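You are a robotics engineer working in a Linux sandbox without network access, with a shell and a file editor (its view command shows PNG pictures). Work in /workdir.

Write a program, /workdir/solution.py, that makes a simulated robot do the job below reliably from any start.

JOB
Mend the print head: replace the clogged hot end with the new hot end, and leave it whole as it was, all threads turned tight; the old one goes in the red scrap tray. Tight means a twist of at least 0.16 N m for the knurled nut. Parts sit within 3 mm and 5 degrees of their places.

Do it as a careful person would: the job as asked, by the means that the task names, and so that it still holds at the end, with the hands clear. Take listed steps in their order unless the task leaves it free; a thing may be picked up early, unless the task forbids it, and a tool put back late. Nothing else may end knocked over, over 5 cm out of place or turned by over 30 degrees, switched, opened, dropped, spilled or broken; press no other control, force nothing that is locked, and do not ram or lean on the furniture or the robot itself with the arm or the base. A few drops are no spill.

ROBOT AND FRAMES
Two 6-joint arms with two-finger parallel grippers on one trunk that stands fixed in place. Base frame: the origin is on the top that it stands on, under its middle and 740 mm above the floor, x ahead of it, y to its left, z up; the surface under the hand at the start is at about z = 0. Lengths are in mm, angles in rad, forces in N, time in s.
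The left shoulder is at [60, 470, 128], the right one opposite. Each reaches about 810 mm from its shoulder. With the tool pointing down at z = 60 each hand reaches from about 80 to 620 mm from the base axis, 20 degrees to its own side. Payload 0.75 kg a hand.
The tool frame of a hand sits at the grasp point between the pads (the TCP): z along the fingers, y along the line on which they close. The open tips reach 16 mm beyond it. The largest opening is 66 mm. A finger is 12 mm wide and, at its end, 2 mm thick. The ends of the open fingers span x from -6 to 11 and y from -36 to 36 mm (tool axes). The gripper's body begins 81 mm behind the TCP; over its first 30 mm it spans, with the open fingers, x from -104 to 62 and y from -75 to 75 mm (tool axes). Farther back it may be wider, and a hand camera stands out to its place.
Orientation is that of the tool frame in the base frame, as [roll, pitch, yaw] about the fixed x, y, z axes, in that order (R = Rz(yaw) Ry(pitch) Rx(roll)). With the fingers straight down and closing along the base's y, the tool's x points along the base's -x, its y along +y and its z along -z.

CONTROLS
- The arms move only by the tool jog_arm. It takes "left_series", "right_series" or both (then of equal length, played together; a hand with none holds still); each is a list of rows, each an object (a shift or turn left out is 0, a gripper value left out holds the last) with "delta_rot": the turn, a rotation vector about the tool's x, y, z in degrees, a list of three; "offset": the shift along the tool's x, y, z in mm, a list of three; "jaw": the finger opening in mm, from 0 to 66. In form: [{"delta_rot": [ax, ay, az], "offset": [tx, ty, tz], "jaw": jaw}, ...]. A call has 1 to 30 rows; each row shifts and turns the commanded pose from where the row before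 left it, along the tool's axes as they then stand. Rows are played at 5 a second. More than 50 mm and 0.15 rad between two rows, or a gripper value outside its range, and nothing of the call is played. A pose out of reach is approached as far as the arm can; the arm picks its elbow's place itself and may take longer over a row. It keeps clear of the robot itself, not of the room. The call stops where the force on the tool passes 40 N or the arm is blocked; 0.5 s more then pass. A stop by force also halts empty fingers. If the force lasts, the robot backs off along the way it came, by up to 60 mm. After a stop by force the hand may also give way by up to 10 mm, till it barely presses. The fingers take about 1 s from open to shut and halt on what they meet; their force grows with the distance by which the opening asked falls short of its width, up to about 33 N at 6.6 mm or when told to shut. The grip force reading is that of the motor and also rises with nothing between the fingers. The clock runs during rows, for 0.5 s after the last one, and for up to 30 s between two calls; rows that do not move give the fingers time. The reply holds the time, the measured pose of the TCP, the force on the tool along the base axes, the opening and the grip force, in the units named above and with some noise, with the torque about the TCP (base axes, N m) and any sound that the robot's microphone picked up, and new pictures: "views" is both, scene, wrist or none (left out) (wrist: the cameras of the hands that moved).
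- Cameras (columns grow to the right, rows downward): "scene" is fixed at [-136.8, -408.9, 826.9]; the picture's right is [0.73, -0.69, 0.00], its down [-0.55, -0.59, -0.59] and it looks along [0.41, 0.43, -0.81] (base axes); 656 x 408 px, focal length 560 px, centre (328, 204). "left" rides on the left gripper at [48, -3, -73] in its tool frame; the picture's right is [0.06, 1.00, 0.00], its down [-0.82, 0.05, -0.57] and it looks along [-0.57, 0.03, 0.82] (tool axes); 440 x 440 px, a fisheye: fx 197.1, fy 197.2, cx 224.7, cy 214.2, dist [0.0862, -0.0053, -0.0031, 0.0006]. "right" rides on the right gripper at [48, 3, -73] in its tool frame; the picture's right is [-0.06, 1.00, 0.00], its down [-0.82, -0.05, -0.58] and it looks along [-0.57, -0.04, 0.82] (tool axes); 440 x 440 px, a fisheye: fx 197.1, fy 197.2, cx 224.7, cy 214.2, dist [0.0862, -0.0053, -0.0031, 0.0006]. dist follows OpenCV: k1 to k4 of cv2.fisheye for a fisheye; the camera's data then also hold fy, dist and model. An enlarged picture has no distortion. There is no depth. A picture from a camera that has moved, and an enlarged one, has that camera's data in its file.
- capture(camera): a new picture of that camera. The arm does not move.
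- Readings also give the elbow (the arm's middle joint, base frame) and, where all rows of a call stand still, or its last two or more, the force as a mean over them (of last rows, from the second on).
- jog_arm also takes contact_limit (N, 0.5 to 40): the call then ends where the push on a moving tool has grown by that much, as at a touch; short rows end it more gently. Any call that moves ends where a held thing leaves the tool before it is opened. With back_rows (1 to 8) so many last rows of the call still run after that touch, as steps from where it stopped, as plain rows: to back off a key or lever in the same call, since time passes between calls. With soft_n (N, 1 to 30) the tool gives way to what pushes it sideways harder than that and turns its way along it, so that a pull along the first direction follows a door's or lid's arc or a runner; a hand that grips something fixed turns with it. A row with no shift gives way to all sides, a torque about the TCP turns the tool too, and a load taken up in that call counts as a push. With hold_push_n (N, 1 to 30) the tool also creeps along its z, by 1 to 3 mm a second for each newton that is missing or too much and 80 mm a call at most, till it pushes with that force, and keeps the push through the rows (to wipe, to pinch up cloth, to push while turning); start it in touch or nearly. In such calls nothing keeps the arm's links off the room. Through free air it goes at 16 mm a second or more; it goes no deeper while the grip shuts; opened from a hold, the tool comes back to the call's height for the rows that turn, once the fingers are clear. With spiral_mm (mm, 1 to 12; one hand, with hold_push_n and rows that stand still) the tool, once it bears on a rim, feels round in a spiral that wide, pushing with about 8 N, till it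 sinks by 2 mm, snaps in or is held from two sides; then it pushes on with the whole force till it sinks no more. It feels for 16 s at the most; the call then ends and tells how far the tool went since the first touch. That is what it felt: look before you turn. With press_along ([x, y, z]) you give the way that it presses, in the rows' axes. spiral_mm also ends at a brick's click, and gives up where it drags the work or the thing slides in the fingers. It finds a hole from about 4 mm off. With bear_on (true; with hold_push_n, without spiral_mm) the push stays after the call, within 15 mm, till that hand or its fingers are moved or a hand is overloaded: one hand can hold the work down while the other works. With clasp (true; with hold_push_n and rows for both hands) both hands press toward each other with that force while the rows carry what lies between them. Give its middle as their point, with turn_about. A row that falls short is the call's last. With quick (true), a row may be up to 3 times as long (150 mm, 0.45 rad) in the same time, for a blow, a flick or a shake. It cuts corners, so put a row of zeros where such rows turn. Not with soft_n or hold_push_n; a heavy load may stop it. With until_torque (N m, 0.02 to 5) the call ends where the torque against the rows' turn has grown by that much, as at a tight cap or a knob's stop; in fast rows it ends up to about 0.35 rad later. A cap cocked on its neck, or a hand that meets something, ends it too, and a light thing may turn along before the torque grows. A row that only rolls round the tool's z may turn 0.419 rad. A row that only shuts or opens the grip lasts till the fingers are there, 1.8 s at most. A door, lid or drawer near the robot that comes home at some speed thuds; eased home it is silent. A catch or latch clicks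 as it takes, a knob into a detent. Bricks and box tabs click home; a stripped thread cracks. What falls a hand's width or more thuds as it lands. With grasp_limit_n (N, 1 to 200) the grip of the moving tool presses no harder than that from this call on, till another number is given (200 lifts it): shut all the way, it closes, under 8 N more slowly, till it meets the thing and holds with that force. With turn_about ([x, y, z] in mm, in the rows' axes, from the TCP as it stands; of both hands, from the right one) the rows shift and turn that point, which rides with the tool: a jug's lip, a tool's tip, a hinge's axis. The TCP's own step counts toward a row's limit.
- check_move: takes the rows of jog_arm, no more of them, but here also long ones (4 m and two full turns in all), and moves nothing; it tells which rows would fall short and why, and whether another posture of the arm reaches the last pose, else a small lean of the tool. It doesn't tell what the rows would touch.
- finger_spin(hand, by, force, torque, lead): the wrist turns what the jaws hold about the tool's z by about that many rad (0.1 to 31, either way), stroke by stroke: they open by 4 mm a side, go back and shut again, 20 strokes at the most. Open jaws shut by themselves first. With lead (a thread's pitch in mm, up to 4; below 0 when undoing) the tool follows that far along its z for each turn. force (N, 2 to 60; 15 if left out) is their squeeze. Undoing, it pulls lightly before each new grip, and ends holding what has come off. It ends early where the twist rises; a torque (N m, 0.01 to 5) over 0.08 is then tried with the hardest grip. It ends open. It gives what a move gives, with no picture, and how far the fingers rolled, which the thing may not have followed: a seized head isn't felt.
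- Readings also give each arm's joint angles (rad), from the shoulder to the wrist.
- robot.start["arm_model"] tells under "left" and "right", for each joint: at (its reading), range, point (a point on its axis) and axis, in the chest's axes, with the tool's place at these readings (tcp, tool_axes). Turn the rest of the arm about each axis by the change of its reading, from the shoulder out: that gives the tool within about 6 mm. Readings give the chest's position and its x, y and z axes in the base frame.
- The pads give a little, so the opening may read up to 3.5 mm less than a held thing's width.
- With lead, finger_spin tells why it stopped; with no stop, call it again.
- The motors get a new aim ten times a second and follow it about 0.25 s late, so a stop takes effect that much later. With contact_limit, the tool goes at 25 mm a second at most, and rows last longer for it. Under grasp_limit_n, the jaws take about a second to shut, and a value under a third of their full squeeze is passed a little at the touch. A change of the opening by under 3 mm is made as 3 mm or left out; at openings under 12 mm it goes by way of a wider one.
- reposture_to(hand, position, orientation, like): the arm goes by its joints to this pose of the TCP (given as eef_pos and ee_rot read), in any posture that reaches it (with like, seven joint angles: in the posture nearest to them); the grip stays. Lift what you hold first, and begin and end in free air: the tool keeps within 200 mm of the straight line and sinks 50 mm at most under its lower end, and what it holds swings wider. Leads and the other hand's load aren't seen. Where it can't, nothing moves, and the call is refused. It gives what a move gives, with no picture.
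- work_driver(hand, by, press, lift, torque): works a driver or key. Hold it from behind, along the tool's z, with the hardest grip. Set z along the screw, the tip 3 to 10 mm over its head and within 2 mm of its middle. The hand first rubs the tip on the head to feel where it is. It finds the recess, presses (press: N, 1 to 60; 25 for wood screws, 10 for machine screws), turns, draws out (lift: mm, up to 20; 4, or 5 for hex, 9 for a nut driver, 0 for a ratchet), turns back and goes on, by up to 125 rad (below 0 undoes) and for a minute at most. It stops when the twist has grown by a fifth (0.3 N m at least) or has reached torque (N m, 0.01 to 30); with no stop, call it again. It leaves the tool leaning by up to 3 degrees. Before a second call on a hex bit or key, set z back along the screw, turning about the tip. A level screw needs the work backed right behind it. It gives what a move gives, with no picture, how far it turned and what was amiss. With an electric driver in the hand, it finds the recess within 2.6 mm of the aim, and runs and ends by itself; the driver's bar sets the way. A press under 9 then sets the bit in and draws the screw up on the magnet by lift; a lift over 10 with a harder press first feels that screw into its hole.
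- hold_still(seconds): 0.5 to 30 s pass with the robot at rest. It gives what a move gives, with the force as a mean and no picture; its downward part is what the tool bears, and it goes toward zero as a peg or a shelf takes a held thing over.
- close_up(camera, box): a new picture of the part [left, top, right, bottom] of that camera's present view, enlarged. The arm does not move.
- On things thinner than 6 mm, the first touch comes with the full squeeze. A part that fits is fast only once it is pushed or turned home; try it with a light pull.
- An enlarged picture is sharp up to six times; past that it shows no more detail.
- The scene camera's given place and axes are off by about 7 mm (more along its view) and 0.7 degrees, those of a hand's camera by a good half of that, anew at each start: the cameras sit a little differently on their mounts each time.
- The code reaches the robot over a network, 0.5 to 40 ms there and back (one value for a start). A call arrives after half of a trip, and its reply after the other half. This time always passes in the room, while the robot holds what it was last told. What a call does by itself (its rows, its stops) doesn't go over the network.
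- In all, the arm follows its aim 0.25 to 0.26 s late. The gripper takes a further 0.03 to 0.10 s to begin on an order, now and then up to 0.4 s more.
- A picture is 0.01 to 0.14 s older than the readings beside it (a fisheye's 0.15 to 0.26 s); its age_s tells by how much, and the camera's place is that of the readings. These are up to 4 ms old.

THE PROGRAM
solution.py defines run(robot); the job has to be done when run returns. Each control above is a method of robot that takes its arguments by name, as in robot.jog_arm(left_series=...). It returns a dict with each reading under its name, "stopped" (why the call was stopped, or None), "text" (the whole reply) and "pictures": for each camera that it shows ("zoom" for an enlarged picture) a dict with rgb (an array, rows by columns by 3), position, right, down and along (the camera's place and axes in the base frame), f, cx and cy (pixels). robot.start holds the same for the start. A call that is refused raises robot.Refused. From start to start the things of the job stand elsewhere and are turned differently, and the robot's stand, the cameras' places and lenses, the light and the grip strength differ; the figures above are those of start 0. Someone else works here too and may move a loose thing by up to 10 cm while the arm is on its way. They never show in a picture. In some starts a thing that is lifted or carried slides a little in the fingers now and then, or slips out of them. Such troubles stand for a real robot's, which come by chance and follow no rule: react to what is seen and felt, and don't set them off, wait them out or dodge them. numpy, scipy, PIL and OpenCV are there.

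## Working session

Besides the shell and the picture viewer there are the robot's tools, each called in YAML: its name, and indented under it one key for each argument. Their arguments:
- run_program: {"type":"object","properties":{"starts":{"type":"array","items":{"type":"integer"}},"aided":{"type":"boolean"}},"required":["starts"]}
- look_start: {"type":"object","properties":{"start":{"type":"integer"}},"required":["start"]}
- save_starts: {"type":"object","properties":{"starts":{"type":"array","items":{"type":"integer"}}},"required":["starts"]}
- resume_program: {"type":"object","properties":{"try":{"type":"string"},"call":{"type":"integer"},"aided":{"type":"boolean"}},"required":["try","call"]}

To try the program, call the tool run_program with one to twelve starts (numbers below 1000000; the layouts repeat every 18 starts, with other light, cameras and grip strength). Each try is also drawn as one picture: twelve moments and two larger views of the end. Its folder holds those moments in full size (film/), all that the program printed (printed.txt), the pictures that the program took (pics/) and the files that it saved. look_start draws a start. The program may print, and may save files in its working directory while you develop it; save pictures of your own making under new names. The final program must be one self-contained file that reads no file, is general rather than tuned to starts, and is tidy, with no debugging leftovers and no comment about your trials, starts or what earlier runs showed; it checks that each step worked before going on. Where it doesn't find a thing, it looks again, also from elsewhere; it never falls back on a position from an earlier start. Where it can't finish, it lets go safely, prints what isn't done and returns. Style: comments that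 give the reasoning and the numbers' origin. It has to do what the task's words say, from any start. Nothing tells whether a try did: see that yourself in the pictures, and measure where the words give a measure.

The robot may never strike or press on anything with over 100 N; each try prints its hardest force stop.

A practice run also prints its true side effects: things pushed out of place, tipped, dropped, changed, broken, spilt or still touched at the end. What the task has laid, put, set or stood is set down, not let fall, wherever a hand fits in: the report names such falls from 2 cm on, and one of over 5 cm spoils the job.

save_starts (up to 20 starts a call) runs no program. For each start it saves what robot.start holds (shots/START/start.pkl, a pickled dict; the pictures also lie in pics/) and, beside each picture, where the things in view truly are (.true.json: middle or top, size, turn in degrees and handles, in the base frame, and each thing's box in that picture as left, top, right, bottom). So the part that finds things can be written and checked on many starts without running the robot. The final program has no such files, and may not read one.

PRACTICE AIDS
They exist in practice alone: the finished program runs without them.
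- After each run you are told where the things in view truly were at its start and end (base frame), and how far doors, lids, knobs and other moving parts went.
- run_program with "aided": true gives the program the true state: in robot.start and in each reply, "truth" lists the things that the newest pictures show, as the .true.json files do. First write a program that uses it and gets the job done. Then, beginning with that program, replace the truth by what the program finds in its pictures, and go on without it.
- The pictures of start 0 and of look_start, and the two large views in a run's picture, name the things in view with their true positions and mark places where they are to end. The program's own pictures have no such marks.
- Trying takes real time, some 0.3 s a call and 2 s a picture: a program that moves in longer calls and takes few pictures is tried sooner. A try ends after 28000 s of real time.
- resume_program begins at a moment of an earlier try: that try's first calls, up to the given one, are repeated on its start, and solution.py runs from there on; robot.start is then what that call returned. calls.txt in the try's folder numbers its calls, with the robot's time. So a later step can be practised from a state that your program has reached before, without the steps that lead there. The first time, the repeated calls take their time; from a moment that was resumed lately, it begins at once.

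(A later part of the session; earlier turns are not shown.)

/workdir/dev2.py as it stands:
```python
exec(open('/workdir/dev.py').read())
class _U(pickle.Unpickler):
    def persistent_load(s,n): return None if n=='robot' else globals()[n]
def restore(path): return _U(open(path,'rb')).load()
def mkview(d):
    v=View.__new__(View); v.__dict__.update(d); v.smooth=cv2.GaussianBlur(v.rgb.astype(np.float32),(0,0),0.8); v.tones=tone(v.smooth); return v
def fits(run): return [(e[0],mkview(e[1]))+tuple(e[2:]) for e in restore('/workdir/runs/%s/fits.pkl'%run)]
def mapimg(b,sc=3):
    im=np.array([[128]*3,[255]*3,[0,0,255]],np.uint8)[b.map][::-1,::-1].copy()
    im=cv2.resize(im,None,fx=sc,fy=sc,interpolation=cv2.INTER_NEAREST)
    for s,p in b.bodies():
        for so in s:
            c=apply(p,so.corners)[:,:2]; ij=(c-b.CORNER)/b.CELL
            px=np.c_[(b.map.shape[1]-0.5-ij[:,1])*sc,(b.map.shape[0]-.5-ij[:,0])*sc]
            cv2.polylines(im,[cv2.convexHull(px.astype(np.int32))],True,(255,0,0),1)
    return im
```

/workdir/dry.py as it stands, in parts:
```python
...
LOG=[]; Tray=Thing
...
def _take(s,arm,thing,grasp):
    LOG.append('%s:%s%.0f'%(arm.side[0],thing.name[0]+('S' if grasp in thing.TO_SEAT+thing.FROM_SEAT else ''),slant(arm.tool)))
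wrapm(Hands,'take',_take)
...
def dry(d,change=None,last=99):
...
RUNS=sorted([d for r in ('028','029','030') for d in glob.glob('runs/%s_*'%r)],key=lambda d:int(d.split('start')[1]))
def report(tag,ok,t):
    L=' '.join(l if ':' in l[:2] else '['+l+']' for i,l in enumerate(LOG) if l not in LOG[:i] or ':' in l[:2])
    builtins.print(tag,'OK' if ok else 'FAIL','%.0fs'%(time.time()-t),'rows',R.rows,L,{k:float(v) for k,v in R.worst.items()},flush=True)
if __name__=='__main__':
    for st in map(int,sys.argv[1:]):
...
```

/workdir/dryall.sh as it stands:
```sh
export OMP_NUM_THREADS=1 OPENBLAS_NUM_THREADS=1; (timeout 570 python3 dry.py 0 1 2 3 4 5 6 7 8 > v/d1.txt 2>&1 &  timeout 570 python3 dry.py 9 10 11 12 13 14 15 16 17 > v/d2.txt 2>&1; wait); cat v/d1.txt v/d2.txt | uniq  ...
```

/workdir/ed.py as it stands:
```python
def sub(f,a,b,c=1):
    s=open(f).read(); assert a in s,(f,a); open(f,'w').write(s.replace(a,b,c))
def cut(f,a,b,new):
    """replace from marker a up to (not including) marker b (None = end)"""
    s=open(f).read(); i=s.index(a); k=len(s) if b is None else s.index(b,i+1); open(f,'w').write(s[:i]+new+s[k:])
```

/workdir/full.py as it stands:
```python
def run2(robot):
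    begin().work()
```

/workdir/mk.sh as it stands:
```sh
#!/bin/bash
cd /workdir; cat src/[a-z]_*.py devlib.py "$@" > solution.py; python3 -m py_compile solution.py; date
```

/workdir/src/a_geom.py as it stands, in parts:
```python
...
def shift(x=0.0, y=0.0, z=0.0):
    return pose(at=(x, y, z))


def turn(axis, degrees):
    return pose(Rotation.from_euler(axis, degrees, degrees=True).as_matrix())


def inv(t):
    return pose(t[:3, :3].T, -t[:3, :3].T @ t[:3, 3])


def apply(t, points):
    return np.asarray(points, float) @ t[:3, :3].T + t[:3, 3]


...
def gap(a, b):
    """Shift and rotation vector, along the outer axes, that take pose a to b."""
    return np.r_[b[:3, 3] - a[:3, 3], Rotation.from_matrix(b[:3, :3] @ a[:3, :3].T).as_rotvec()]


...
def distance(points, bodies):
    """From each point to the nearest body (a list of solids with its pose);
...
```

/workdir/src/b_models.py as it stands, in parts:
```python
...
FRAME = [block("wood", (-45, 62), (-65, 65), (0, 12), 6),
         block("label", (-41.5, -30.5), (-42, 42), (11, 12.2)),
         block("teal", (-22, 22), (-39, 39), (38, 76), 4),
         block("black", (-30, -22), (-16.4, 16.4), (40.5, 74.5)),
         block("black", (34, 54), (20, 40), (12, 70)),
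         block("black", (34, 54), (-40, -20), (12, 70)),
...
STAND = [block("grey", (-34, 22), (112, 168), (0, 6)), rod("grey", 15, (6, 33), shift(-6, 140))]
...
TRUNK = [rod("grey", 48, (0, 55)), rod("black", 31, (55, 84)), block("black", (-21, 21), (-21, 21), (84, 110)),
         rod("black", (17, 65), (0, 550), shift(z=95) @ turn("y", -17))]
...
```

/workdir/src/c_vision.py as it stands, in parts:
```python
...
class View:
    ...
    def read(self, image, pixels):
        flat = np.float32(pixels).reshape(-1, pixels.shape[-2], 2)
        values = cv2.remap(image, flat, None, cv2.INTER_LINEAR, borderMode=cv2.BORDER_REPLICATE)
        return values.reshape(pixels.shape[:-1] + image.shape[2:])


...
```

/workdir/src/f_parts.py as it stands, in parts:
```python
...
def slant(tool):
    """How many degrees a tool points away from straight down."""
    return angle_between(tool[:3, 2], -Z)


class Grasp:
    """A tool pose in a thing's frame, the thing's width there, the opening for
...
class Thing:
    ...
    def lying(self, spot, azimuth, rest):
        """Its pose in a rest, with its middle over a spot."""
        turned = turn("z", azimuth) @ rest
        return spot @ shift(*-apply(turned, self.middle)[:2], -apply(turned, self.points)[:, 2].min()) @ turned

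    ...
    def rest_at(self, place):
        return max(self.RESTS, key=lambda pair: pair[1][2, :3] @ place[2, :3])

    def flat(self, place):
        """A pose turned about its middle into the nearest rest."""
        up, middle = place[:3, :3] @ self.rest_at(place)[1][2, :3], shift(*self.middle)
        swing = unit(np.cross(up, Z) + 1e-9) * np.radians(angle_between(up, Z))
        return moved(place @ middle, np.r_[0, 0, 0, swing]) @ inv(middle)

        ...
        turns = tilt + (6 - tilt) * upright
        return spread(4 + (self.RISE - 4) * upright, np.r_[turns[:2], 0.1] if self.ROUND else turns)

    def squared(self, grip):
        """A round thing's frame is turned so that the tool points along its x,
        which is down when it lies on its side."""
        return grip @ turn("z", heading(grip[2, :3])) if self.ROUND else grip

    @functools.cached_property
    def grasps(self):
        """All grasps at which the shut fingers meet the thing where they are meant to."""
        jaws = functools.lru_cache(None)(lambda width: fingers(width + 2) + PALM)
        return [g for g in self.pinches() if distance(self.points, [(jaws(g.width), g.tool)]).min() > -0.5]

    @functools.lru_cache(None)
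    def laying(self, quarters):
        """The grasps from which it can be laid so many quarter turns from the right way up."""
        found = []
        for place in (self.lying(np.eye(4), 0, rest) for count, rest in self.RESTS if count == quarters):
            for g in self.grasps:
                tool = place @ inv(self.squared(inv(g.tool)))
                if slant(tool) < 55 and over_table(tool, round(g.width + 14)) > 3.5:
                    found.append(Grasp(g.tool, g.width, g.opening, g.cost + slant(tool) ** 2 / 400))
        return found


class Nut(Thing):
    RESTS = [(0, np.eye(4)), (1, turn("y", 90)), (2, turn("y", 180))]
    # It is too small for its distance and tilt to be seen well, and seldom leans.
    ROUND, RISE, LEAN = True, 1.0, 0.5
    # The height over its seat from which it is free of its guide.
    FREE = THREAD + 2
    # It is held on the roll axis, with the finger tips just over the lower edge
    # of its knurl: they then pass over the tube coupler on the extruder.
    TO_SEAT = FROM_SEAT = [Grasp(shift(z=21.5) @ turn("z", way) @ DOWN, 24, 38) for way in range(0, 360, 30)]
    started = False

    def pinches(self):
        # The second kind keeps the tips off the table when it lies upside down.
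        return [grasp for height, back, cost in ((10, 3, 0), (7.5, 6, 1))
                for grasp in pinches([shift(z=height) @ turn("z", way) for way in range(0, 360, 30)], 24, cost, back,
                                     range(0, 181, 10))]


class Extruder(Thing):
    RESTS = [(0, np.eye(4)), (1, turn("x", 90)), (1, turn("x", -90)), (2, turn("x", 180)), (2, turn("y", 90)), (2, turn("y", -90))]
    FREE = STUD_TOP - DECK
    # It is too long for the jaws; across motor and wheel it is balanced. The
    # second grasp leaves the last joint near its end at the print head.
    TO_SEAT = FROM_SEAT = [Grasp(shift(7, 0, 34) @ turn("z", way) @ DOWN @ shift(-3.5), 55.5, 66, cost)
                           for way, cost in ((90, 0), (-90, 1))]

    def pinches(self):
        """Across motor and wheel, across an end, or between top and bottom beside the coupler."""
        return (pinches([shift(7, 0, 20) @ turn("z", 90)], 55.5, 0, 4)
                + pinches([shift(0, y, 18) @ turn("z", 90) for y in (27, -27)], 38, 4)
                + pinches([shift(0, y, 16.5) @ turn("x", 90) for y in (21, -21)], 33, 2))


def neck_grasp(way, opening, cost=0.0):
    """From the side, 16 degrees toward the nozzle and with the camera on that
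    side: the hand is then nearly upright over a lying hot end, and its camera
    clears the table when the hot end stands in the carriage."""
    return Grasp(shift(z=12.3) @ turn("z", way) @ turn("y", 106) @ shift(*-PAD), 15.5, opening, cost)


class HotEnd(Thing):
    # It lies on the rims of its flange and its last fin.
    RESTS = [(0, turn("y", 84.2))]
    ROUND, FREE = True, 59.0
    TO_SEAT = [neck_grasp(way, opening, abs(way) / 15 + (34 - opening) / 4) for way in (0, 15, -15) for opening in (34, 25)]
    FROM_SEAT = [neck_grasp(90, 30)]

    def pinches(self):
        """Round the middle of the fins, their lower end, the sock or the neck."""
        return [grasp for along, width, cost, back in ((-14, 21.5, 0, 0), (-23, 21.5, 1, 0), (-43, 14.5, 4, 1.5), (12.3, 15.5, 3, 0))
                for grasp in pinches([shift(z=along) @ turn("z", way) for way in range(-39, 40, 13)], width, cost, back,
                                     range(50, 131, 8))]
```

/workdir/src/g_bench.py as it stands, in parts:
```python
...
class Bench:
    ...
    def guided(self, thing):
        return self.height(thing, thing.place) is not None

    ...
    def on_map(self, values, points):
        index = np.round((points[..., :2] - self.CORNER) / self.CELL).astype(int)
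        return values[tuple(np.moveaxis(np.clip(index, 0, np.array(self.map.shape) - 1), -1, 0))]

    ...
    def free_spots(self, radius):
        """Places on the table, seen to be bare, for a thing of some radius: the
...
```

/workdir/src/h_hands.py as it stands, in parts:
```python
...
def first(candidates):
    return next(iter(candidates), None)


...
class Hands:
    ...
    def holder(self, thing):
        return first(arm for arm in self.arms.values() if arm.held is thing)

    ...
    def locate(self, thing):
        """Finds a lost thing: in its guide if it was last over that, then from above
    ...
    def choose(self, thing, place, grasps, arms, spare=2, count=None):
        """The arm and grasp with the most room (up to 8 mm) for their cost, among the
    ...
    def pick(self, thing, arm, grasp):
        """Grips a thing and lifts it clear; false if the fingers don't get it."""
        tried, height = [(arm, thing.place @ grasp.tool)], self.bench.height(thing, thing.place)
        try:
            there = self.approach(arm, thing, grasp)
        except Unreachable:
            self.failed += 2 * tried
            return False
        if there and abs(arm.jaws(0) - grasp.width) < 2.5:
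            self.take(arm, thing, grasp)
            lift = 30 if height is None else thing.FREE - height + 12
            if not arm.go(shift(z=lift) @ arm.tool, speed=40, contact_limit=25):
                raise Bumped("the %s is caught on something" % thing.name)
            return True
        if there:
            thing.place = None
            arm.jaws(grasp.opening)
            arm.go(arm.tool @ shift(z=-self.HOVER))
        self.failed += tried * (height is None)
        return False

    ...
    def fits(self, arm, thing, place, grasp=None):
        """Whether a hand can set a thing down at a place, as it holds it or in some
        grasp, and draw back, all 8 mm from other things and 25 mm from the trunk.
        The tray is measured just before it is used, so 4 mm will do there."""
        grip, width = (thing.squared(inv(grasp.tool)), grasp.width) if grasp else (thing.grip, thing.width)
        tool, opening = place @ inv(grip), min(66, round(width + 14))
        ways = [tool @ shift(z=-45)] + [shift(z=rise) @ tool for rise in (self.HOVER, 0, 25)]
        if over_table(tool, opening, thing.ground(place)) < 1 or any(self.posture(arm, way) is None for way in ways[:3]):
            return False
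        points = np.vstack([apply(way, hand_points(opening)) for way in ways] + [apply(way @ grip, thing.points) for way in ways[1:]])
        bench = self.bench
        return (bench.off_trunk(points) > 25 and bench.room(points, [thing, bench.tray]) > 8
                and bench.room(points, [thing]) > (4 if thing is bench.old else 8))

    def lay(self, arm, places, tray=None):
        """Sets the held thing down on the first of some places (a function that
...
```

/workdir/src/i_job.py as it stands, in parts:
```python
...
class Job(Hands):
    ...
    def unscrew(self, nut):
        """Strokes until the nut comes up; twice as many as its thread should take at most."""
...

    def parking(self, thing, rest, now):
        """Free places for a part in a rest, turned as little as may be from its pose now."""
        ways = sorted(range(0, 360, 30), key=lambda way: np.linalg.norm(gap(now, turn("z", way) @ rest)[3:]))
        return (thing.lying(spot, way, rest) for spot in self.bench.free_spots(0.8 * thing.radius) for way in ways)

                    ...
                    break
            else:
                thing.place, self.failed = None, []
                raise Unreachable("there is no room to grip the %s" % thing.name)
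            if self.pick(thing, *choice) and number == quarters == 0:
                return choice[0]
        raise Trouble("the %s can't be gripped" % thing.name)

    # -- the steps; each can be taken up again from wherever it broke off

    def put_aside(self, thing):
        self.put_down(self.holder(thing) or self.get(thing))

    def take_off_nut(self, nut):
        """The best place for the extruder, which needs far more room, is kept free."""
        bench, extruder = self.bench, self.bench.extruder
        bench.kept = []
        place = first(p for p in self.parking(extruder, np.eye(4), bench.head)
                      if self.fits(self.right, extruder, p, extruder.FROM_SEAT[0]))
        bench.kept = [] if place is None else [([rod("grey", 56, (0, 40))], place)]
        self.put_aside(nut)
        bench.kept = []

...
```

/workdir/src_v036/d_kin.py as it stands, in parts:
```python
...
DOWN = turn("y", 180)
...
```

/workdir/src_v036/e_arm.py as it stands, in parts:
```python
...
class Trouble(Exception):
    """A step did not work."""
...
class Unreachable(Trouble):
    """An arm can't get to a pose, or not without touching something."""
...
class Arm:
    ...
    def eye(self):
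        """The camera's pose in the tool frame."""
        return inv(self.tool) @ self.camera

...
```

```bash
cd /workdir && python3 - <<'EOF'
from ed import *
cut('src/i_job.py','    def parking(self','    # -- the steps; each','''    def parking(self, arm, thing, now, quarters, handy, grasp=None):
        """Places where a hand can lay a part so many quarter turns from the right way
        up, turned as little as may be from its pose now. At a handy one, the grasp
        that serves it next has 6 mm of room; only every fifth is tested for that."""
        grip, wanted = thing.grip_for(grasp), handy and self.wanted(thing, quarters)
        for rest in (rest for count, rest in thing.RESTS if count == quarters and slant(rest @ inv(grip)) < 62):
            ways = sorted(range(0, 360, 30), key=lambda way: np.linalg.norm(gap(now, turn("z", way) @ rest)[3:]))
            for spot, way in list(itertools.product(self.bench.free_spots(0.8 * thing.radius), ways))[::5 if handy else 1]:
                place = thing.lying(spot, way, rest)
                if self.fits(arm, thing, place, grasp) and (not handy or self.choose(thing, place, *wanted, 6, 12)):
                    yield place

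    def put_down(self, arm):
        """Lays the held part on the table, as near the right way up as the grip allows."""
        thing = arm.held
        self.lay(arm, lambda: (place for kind in itertools.product(range(3), (True, False))
                               for place in self.parking(arm, thing, arm.tool @ thing.grip, *kind)))

    def way_round(self, thing):
        """An arm and grasp with which a part that can't be gripped as it is wanted can
        be laid down better: turned toward the right way up, or at least elsewhere."""
        quarters = thing.rest_at(thing.place)[0]
        for after in range(max(quarters - 1, 0), 3):
            choices = [self.choose(thing, thing.place, thing.laying(after), [arm]) for arm in self.arms.values()]
            for handy in (True, False):
                able = [arm for arm, grasp in filter(None, choices)
                        if first(self.parking(arm, thing, thing.place, after, handy, grasp)) is not None]
                if able:
                    return self.choose(thing, thing.place, thing.laying(after), able)
        thing.place, self.failed = None, []
        raise Unreachable("there is no room to grip the %s" % thing.name)

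    def get(self, thing):
        """Returns an arm that holds a part as its next step needs it."""
        for _ in range(10):
            if self.holder(thing):
                self.put_down(self.holder(thing))
            self.locate(thing)
            if not self.bench.guided(thing):
                choice = thing.rest_at(thing.place)[0] == 0 and self.choose(thing, thing.place, *self.wanted(thing, 0))
            elif thing in self.bench.nuts:
                return self.unscrew(thing)
            else:
                choice = self.right, thing.FROM_SEAT
            if not choice:
                self.pick(thing, *self.way_round(thing))
            elif self.pick(thing, *choice):
                return choice[0]
        raise Trouble("the %s can't be gripped" % thing.name)

''')
cut('src/i_job.py','''        place = first(p for p in self.parking(extruder''','''        bench.kept = [] if place''','''        place = first(self.parking(self.right, extruder, bench.head, 0, False, extruder.FROM_SEAT))
''')
sub('src/h_hands.py','''        grip, width = (thing.squared(inv(grasp.tool)), grasp.width) if grasp else (thing.grip, thing.width)
        tool, opening = place @ inv(grip), min(66, round(width + 14))
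''','''        bench, grip = self.bench, thing.grip_for(grasp)
        tool, opening = place @ inv(grip), min(66, round((grasp or thing).width + 14))
''')
sub('src/h_hands.py','''        bench = self.bench
        return (bench.off_trunk''','''        return (bench.off_trunk''')
sub('src/h_hands.py','''        self.failed += tried * (height is None)
''','''        self.failed += tried
''')
f='src/f_parts.py'
sub(f,'''    @functools.cached_property
''','''    def grip_for(self, grasp):
        """The grip that a grasp would give; for None, the present one."""
        return self.squared(inv(grasp.tool)) if grasp else self.grip

    @functools.cached_property
''')
sub(f,"tool = place @ inv(self.squared(inv(g.tool)))","tool = place @ inv(self.grip_for(g))")
sub(f,"    TO_SEAT = FROM_SEAT = [Grasp(shift(z=21.5)","    TO_SEAT = [Grasp(shift(z=21.5)")
sub(f,'''    TO_SEAT = FROM_SEAT = [Grasp(shift(7, 0, 34) @ turn("z", way) @ DOWN @ shift(-3.5), 55.5, 66, cost)
                           for way, cost in ((90, 0), (-90, 1))]
''','''    TO_SEAT = [Grasp(shift(7, 0, 34) @ turn("z", way) @ DOWN @ shift(-3.5), 55.5, 66, cost) for way, cost in ((90, 0), (-90, 1))]
    FROM_SEAT = TO_SEAT[0]
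''')
sub(f,"FROM_SEAT = [neck_grasp(90, 30)]","FROM_SEAT = neck_grasp(90, 30)")
sub('dry.py',"grasp in thing.TO_SEAT+thing.FROM_SEAT","grasp in thing.TO_SEAT+[getattr(thing,'FROM_SEAT',0)]")
EOF
bash dryall.sh
```

```text
0 OK 27s rows 1079 r:k0 r:k0 r:eS0 r:cS74 l:nS10 r:eS0 r:kS0 r:kS0 {(4, 'head'): 1.3, (5, 'head'): 2.0}
1 OK 42s rows 1187 r:k0 r:k0 r:eS0 r:cS74 l:n14 l:nS10 r:eS0 r:kS0 r:kS0 {(5, 'head'): 2.0}
2 OK 20s rows 1047 r:k0 r:k0 r:eS0 r:cS74 l:nS18 r:eS0 r:kS0 r:kS0 {(5, 'head'): 2.0}
3 OK 20s rows 1049 r:k0 r:k0 r:eS0 r:cS74 l:nS10 r:eS0 r:kS0 r:kS0 {(5, 'head'): 2.0}
4 OK 22s rows 1089 r:k0 r:k0 r:eS0 r:cS74 r:n2 r:nS10 r:eS0 r:kS0 r:kS0 {(5, 'head'): 2.0}
5 OK 20s rows 1088 r:k0 r:k0 r:eS0 r:cS74 l:nS10 r:eS0 r:kS0 r:kS0 {(5, 'head'): 2.0}
6 OK 33s rows 1095 r:k0 r:k0 r:eS0 r:cS74 r:n6 r:nS18 r:eS0 r:kS0 r:kS0 {(5, 'head'): 2.0}
7 OK 22s rows 1051 r:k0 r:k0 r:eS0 r:cS74 r:nS10 r:eS0 r:kS0 r:kS0 {(5, 'head'): 2.0}
8 OK 26s rows 1178 r:k0 r:k0 r:eS0 r:cS74 l:n14 l:nS10 r:eS0 r:kS0 r:kS0 {(5, 'head'): 2.0}
9 OK 24s rows 1121 r:k0 r:k0 r:eS0 r:cS74 r:n6 r:nS18 r:eS0 r:kS0 r:kS0 {(5, 'head'): 2.0}
10 OK 42s rows 1089 r:k0 r:k0 r:eS0 r:cS74 r:n13 r:nS10 r:eS0 r:kS0 r:kS0 {(5, 'head'): 2.0}
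11 OK 22s rows 1087 r:k0 r:k0 r:eS0 r:cS74 r:n6 r:nS10 r:eS0 r:kS0 r:kS0 {(5, 'head'): 2.0}
12 OK 20s rows 1047 r:k0 r:k0 r:eS0 r:cS74 l:nS18 r:eS0 r:kS0 r:kS0 {(5, 'head'): 2.0}
13 OK 24s rows 1116 r:k0 r:k0 r:eS0 r:cS74 l:n2 l:nS10 r:eS0 r:kS0 r:kS0 {(5, 'head'): 2.0}
14 OK 21s rows 1076 r:k0 r:k0 r:eS0 r:cS74 l:nS10 r:eS0 r:kS0 r:kS0 {(5, 'head'): 2.0}
15 OK 24s rows 1184 r:k0 r:k0 r:eS0 r:cS74 l:n2 l:nS10 r:eS0 r:kS0 r:kS0 {(5, 'head'): 2.0}
16 OK 29s rows 1160 r:k0 r:k0 r:eS0 r:cS74 r:n14 l:nS10 r:eS0 r:kS0 r:kS0 {(5, 'head'): 2.0}
17 OK 20s rows 1065 r:k0 r:k0 r:eS0 r:cS74 r:nS18 r:eS0 r:kS0 r:kS0 {(5, 'head'): 2.0}
```

```bash
cd /workdir && cat > dry2.py <<'EOF'
# random drops and moves
src=open('dry.py').read().replace("__name__=='__main__'","False"); exec(src)
def valid(t,p,m):
    b=J.bench; P=apply(p,t.points)
    bodies=[(TRUNK,np.eye(4)),R.leaf,(FRAME,b.head),(STAND,b.head)]+[(u.solids,J.true[u]) for u in b.things if u is not t]
    return distance(P,bodies).min()>m and b.on_map(b.to_kit,P).min()>m and P[:,0].min()>-15 and np.hypot(*(P[:,:2]-(60,-470)).T).min()>130
def mover(seed):
    def change(J):
        r=np.random.default_rng(seed); b=J.bench
        def move(t):
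            for _ in range(200):
                a=r.uniform(0,6.28); d=r.uniform(30,100); c=apply(J.true[t],t.middle)
                p=shift(c[0]+d*np.cos(a),c[1]+d*np.sin(a))@turn('z',r.uniform(-25,25))@shift(*-c[:2])@t.flat(J.true[t]); p=shift(z=-apply(p,t.points)[:,2].min())@p
                if valid(t,p,8):
                    b.map[distance(b.cells+10*Z,[(t.solids,J.true[t])])<20]=b.FREE
                    J.true[t]=p; LOG.append('MOVE %s->%s'%(t.name[:3],p[:2,3].round())); break
        t=b.things[seed%6]
        if seed%12<6 and t is not b.old:
            if t in (b.new,b.tray): move(t)
            else:
                def after(u):
                    if u is t: R.after=None; move(t)
                R.after=after
        else:
            t=b.extruder if t is b.tray else t; n=[r.integers(3,25)]
            def drop(arm,T):
                if arm.held is not t: return False
                n[0]-=1
                if n[0]>0 or R.quiet: return False
                for k in range(500):
                    q,rest=t.RESTS[r.integers(len(t.RESTS))]; d=r.normal(size=2)*(35+k/3)
                    p=t.lying(shift(*T[:2,3]+d),r.uniform(0,360),rest)
                    if valid(t,p,1): break
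                J.true[t]=p; R.drop=None; R.target=None; LOG.append('DROP %s q%d %s'%(t.name[:3],q,p[:2,3].round())); return True
            R.drop=drop
    return change
for seed in map(int,sys.argv[1:]):
    t=time.time(); ok=dry(RUNS[(seed//6+seed*5)%18],mover(seed)); R.worst.pop((5,'head'),0); report(seed,ok,t)
    if not ok:
        for u in J.bench.things: u.place=J.true[u]
        cv2.imwrite('v/f%d.png'%seed,mapimg(J.bench,3)[60:,40:-40])
EOF
export OMP_NUM_THREADS=1 OPENBLAS_NUM_THREADS=1
nohup python3 dry2.py $(seq 0 35) > v/d3.txt 2>&1 &
nohup python3 dry2.py $(seq 36 71) > v/d4.txt 2>&1 &
./mk.sh full.py
```

```text
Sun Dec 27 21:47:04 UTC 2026
```

run_program:
  starts: [5,12,15,1,7,16]
  aided: true

```text
start 5: the program ran to its end; ended at 868 s after 571 calls; force stops 0; side effects: none; picture: runs/038_start5/film.png
truly, at the start (base frame, mm): new hot end middle [299.0, 89.0, 12.0], turned -92.0 degrees; extruder middle [198.0, -90.0, 94.0], turned -90.0 degrees; knurled nut middle [191.0, -62.0, 116.0], turned -90.0 degrees; knurled nut middle [191.0, -118.0, 116.0], turned -90.0 degrees; scrap top [206.0, -265.0, 4.0], turned -87.0 degrees; gearbox base middle [249.0, 490.0, 32.0], turned -90.0 degrees; sun gear middle [315.0, 365.0, 24.0], turned -72.0 degrees; brass bush middle [254.0, 361.0, 11.0], turned -76.0 degrees; red scrap tray middle [206.0, -265.0, 16.0], turned -87.0 degrees; thumb nut middle [380.0, 362.0, 8.0], turned -90.0 degrees; print head leaflet middle [487.0, -152.0, 133.0], turned -92.0 degrees; large bearing middle [185.0, 365.0, 4.0], turned -97.0 degrees; thumb nut middle [316.0, 300.0, 8.0], turned -90.0 degrees; brass bush middle [253.0, 300.0, 11.0], turned -109.0 degrees; gearbox leaflet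 middle [575.0, 490.0, 133.0], turned -90.0 degrees; large bearing middle [388.0, 300.0, 4.0], turned -83.0 degrees
truly, at the end (base frame, mm): new hot end middle [191.0, -90.0, 55.0], turned 13.0 degrees; extruder middle [198.0, -90.0, 94.0], turned -90.0 degrees; knurled nut middle [191.0, -62.0, 116.0], turned 37.0 degrees; knurled nut middle [191.0, -118.0, 116.0], turned 95.0 degrees; clogged hot end middle [213.0, -255.0, 16.0], turned 12.0 degrees; scrap top [207.0, -262.0, 4.0], turned -87.0 degrees; sun gear middle [315.0, 365.0, 24.0], turned -72.0 degrees; thumb nut middle [380.0, 362.0, 8.0], turned -90.0 degrees; gearbox leaflet middle [575.0, 490.0, 133.0], turned -90.0 degrees; brass bush middle [254.0, 361.0, 11.0], turned -76.0 degrees; gearbox base middle [249.0, 490.0, 32.0], turned -90.0 degrees; thumb nut middle [316.0, 300.0, 8.0], turned -90.0 degrees; large bearing middle [388.0, 300.0, 4.0], turned -83.0 degrees; brass bush middle [253.0, 300.0, 11.0], turned -109.0 degrees; print head leaflet middle [487.0, -152.0, 133.0], turned -92.0 degrees; large bearing middle [185.0, 365.0, 4.0], turned -97.0 degrees
nut tightened to 0.26 N m
nut tightened to 0.24 N m
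the print head is mended

start 12: the program ran to its end; ended at 814 s after 536 calls; force stops 0; side effects: none; picture: runs/038_start12/film.png
truly, at the start (base frame, mm): new hot end middle [377.0, -56.0, 12.0], turned -122.0 degrees; extruder middle [248.0, -90.0, 94.0], turned -90.0 degrees; knurled nut middle [241.0, -62.0, 116.0], turned -90.0 degrees; knurled nut middle [241.0, -118.0, 116.0], turned -90.0 degrees; scrap top [256.0, -265.0, 4.0], turned -87.0 degrees; red scrap tray middle [256.0, -265.0, 16.0], turned -87.0 degrees; sun gear middle [365.0, 365.0, 24.0], turned -72.0 degrees; gearbox base middle [299.0, 490.0, 32.0], turned -90.0 degrees; thumb nut middle [431.0, 362.0, 8.0], turned -90.0 degrees; gearbox leaflet middle [625.0, 490.0, 133.0], turned -90.0 degrees; brass bush middle [305.0, 361.0, 11.0], turned -76.0 degrees; thumb nut middle [366.0, 300.0, 8.0], turned -90.0 degrees; large bearing middle [438.0, 300.0, 4.0], turned -83.0 degrees; print head leaflet middle [535.0, -129.0, 133.0], turned -92.0 degrees; brass bush middle [303.0, 300.0, 11.0], turned -109.0 degrees; large bearing middle [235.0, 365.0, 4.0], turned -97.0 degrees
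truly, at the end (base frame, mm): new hot end middle [241.0, -90.0, 55.0], turned -6.0 degrees; extruder middle [248.0, -90.0, 94.0], turned -90.0 degrees; knurled nut middle [241.0, -62.0, 116.0], turned 100.0 degrees; knurled nut middle [241.0, -118.0, 116.0], turned 161.0 degrees; clogged hot end middle [257.0, -256.0, 16.0], turned 34.0 degrees; scrap top [256.0, -265.0, 4.0], turned -87.0 degrees; sun gear middle [365.0, 365.0, 24.0], turned -72.0 degrees; brass bush middle [305.0, 361.0, 11.0], turned -76.0 degrees; thumb nut middle [431.0, 362.0, 8.0], turned -90.0 degrees; thumb nut middle [366.0, 300.0, 8.0], turned -90.0 degrees; brass bush middle [303.0, 300.0, 11.0], turned -109.0 degrees; large bearing middle [438.0, 300.0, 4.0], turned -83.0 degrees; gearbox leaflet middle [625.0, 490.0, 133.0], turned -90.0 degrees; planet gear middle [302.0, 236.0, 11.0], turned -77.0 degrees; red scrap tray middle [256.0, -265.0, 16.0], turned -87.0 degrees; spacer middle [371.0, 234.0, 6.0], turned -92.0 degrees
nut tightened to 0.22 N m
nut tightened to 0.25 N m
the print head is mended

start 15: the program ran to its end; ended at 373 s after 237 calls; force stops 0; side effects: none; picture: runs/038_start15/film.png
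truly, at the start (base frame, mm): new hot end middle [260.0, 76.0, 12.0], turned -35.0 degrees; extruder middle [198.0, -40.0, 94.0], turned -90.0 degrees; knurled nut middle [191.0, -12.0, 116.0], turned -90.0 degrees; knurled nut middle [191.0, -68.0, 116.0], turned -90.0 degrees; scrap top [206.0, -215.0, 4.0], turned -87.0 degrees; print head leaflet middle [415.0, -136.0, 133.0], turned -89.0 degrees; spacer middle [253.0, 218.0, 6.0], turned -99.0 degrees; spacer middle [322.0, 217.0, 6.0], turned -101.0 degrees; crank middle [388.0, 209.0, 16.0], turned -82.0 degrees; planet gear middle [184.0, 221.0, 11.0], turned -72.0 degrees; red scrap tray middle [206.0, -215.0, 16.0], turned -87.0 degrees; planet gear middle [252.0, 286.0, 11.0], turned -77.0 degrees; spacer middle [321.0, 284.0, 6.0], turned -92.0 degrees; thumb nut middle [387.0, 280.0, 8.0], turned -90.0 degrees; planet gear middle [189.0, 287.0, 11.0], turned -115.0 degrees; brass bush middle [253.0, 350.0, 11.0], turned -109.0 degrees
truly, at the end (base frame, mm): new hot end middle [260.0, 76.0, 12.0], turned -35.0 degrees; extruder middle [85.0, -184.0, 18.0], turned -119.0 degrees; knurled nut middle [248.0, -360.0, 8.0], turned 79.0 degrees; knurled nut middle [105.0, 68.0, 8.0], turned 69.0 degrees; clogged hot end middle [210.0, -204.0, 16.0], turned 29.0 degrees; scrap top [206.0, -214.0, 4.0], turned -87.0 degrees; red scrap tray middle [206.0, -214.0, 16.0], turned -87.0 degrees; print head leaflet middle [415.0, -136.0, 133.0], turned -89.0 degrees; sun gear middle [315.0, 415.0, 24.0], turned -72.0 degrees; thumb nut middle [316.0, 350.0, 8.0], turned -90.0 degrees; brass bush middle [254.0, 411.0, 11.0], turned -76.0 degrees; gearbox leaflet middle [574.0, 540.0, 133.0], turned -90.0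 degrees; brass bush middle [253.0, 350.0, 11.0], turned -109.0 degrees; thumb nut middle [387.0, 280.0, 8.0], turned -90.0 degrees; spacer middle [321.0, 284.0, 6.0], turned -92.0 degrees; gearbox base middle [249.0, 540.0, 32.0], turned -90.0 degrees
trying again: the clogged hot end is not to be seen
trying again: the clogged hot end is not to be seen
trying again: the clogged hot end is not to be seen
trying again: the clogged hot end is not to be seen
trying again: the clogged hot end is not to be seen
trying again: the clogged hot end is not to be seen
not done: put the clogged hot end in the tray; fit the new hot end; put the extruder back; screw on the first nut; screw on the second nut; check the print head
trying again: the right arm finds no free way
trying again: the right arm finds no free way
trying again: the right arm finds no free way
trying again: the right arm finds no free way
trying again: the right arm finds no free way
trying again: the right arm finds no free way

start 1: the program ran to its end; ended at 925 s after 588 calls; force stops 0; side effects: none; picture: runs/038_start1/film.png
truly, at the start (base frame, mm): new hot end middle [260.0, 49.0, 12.0], turned 128.0 degrees; extruder middle [248.0, -40.0, 94.0], turned -90.0 degrees; knurled nut middle [241.0, -12.0, 116.0], turned -90.0 degrees; knurled nut middle [241.0, -68.0, 116.0], turned -90.0 degrees; scrap top [256.0, -215.0, 4.0], turned -87.0 degrees; red scrap tray middle [256.0, -215.0, 16.0], turned -87.0 degrees; spacer middle [303.0, 218.0, 6.0], turned -99.0 degrees; planet gear middle [234.0, 221.0, 11.0], turned -72.0 degrees; spacer middle [372.0, 217.0, 6.0], turned -101.0 degrees; print head leaflet middle [566.0, -91.0, 133.0], turned -103.0 degrees; crank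 middle [438.0, 209.0, 16.0], turned -82.0 degrees; planet gear middle [302.0, 286.0, 11.0], turned -77.0 degrees; planet gear middle [239.0, 287.0, 11.0], turned -115.0 degrees; spacer middle [371.0, 284.0, 6.0], turned -92.0 degrees; thumb nut middle [437.0, 280.0, 8.0], turned -90.0 degrees; brass bush middle [303.0, 350.0, 11.0], turned -109.0 degrees
truly, at the end (base frame, mm): new hot end middle [241.0, -40.0, 55.0], turned -99.0 degrees; extruder middle [248.0, -39.0, 94.0], turned -90.0 degrees; knurled nut middle [241.0, -12.0, 116.0], turned 90.0 degrees; knurled nut middle [241.0, -68.0, 116.0], turned 85.0 degrees; clogged hot end middle [262.0, -205.0, 16.0], turned 13.0 degrees; scrap top [256.0, -214.0, 4.0], turned -87.0 degrees; sun gear middle [365.0, 415.0, 24.0], turned -72.0 degrees; thumb nut middle [430.0, 412.0, 8.0], turned -90.0 degrees; thumb nut middle [366.0, 350.0, 8.0], turned -90.0 degrees; large bearing middle [438.0, 350.0, 4.0], turned -83.0 degrees; brass bush middle [303.0, 350.0, 11.0], turned -109.0 degrees; thumb nut middle [437.0, 280.0, 8.0], turned -90.0 degrees; gearbox leaflet middle [624.0, 540.0, 133.0], turned -90.0 degrees; spacer middle [371.0, 284.0, 6.0], turned -92.0 degrees; gearbox base middle [299.0, 540.0, 32.0], turned -90.0 degrees; planet gear middle [302.0, 286.0, 11.0], turned -77.0 degrees
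nut tightened to 0.28 N m
nut tightened to 0.20 N m
the print head is mended

start 7: the program ran to its end; ended at 821 s after 524 calls; force stops 0; side effects: none; picture: runs/038_start7/film.png
truly, at the start (base frame, mm): new hot end middle [137.0, 69.0, 12.0], turned 72.0 degrees; extruder middle [248.0, -90.0, 94.0], turned -90.0 degrees; knurled nut middle [241.0, -62.0, 116.0], turned -90.0 degrees; knurled nut middle [241.0, -118.0, 116.0], turned -90.0 degrees; scrap top [256.0, -265.0, 4.0], turned -87.0 degrees; sun gear middle [365.0, 365.0, 24.0], turned -72.0 degrees; gearbox base middle [299.0, 490.0, 32.0], turned -90.0 degrees; thumb nut middle [431.0, 362.0, 8.0], turned -90.0 degrees; gearbox leaflet middle [625.0, 490.0, 133.0], turned -90.0 degrees; brass bush middle [305.0, 361.0, 11.0], turned -76.0 degrees; red scrap tray middle [256.0, -265.0, 16.0], turned -87.0 degrees; thumb nut middle [366.0, 300.0, 8.0], turned -90.0 degrees; large bearing middle [438.0, 300.0, 4.0], turned -83.0 degrees; brass bush middle [303.0, 300.0, 11.0], turned -109.0 degrees; large bearing middle [235.0, 365.0, 4.0], turned -97.0 degrees; top bridge middle [436.0, 680.0, 4.0], turned -70.0 degrees
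truly, at the end (base frame, mm): new hot end middle [241.0, -90.0, 55.0], turned -180.0 degrees; extruder middle [248.0, -90.0, 94.0], turned -90.0 degrees; knurled nut middle [241.0, -62.0, 116.0], turned 105.0 degrees; knurled nut middle [241.0, -118.0, 116.0], turned 110.0 degrees; clogged hot end middle [259.0, -258.0, 16.0], turned 34.0 degrees; scrap top [256.0, -265.0, 4.0], turned -87.0 degrees; sun gear middle [365.0, 365.0, 24.0], turned -72.0 degrees; thumb nut middle [431.0, 362.0, 8.0], turned -90.0 degrees; brass bush middle [305.0, 361.0, 11.0], turned -76.0 degrees; gearbox base middle [299.0, 490.0, 32.0], turned -90.0 degrees; thumb nut middle [366.0, 300.0, 8.0], turned -90.0 degrees; brass bush middle [303.0, 300.0, 11.0], turned -109.0 degrees; large bearing middle [438.0, 300.0, 4.0], turned -83.0 degrees; gearbox leaflet middle [625.0, 490.0, 133.0], turned -90.0 degrees; large bearing middle [235.0, 365.0, 4.0], turned -97.0 degrees; brass bush middle [237.0, 300.0, 11.0], turned -109.0 degrees
nut tightened to 0.24 N m
nut tightened to 0.27 N m
the print head is mended

start 16: the program ran to its end; ended at 1572 s after 707 calls; force stops 0; side effects: none; picture: runs/038_start16/film.png
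truly, at the start (base frame, mm): new hot end middle [320.0, -92.0, 17.0], turned -89.0 degrees; extruder middle [248.0, -90.0, 94.0], turned -90.0 degrees; knurled nut middle [241.0, -62.0, 116.0], turned -90.0 degrees; knurled nut middle [241.0, -118.0, 116.0], turned -90.0 degrees; scrap top [256.0, -265.0, 4.0], turned -87.0 degrees; sun gear middle [365.0, 365.0, 24.0], turned -72.0 degrees; gearbox base middle [299.0, 490.0, 32.0], turned -90.0 degrees; gearbox leaflet middle [625.0, 490.0, 133.0], turned -90.0 degrees; thumb nut middle [430.0, 362.0, 8.0], turned -90.0 degrees; red scrap tray middle [256.0, -265.0, 16.0], turned -87.0 degrees; brass bush middle [304.0, 361.0, 11.0], turned -76.0 degrees; print head leaflet middle [469.0, -189.0, 133.0], turned -93.0 degrees; thumb nut middle [366.0, 300.0, 8.0], turned -90.0 degrees; large bearing middle [438.0, 300.0, 4.0], turned -83.0 degrees; brass bush middle [303.0, 300.0, 11.0], turned -109.0 degrees; large bearing middle [235.0, 365.0, 4.0], turned -97.0 degrees
truly, at the end (base frame, mm): new hot end middle [320.0, -92.0, 17.0], turned -89.0 degrees; extruder middle [90.0, -174.0, 18.0], turned -89.0 degrees; knurled nut middle [124.0, -54.0, 8.0], turned -178.0 degrees; knurled nut middle [147.0, 6.0, 8.0], turned 5.0 degrees; clogged hot end middle [251.0, -257.0, 16.0], turned 169.0 degrees; scrap top [256.0, -265.0, 4.0], turned -87.0 degrees; sun gear middle [365.0, 365.0, 24.0], turned -72.0 degrees; brass bush middle [304.0, 361.0, 11.0], turned -76.0 degrees; gearbox base middle [299.0, 490.0, 32.0], turned -90.0 degrees; thumb nut middle [366.0, 300.0, 8.0], turned -90.0 degrees; print head leaflet middle [469.0, -189.0, 133.0], turned -93.0 degrees; brass bush middle [303.0, 300.0, 11.0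], turned -109.0 degrees; large bearing middle [235.0, 365.0, 4.0], turned -97.0 degrees; large bearing middle [438.0, 300.0, 4.0], turned -83.0 degrees; gearbox leaflet middle [625.0, 490.0, 133.0], turned -90.0 degrees; brass bush middle [237.0, 300.0, 11.0], turned -109.0 degrees
trying again: the clogged hot end is not to be seen
trying again: the clogged hot end is not to be seen
trying again: the clogged hot end is not to be seen
trying again: the clogged hot end is not to be seen
trying again: the clogged hot end is not to be seen
trying again: the clogged hot end is not to be seen
not done: put the clogged hot end in the tray; fit the new hot end; put the extruder back; screw on the first nut; screw on the second nut; check the print head
```

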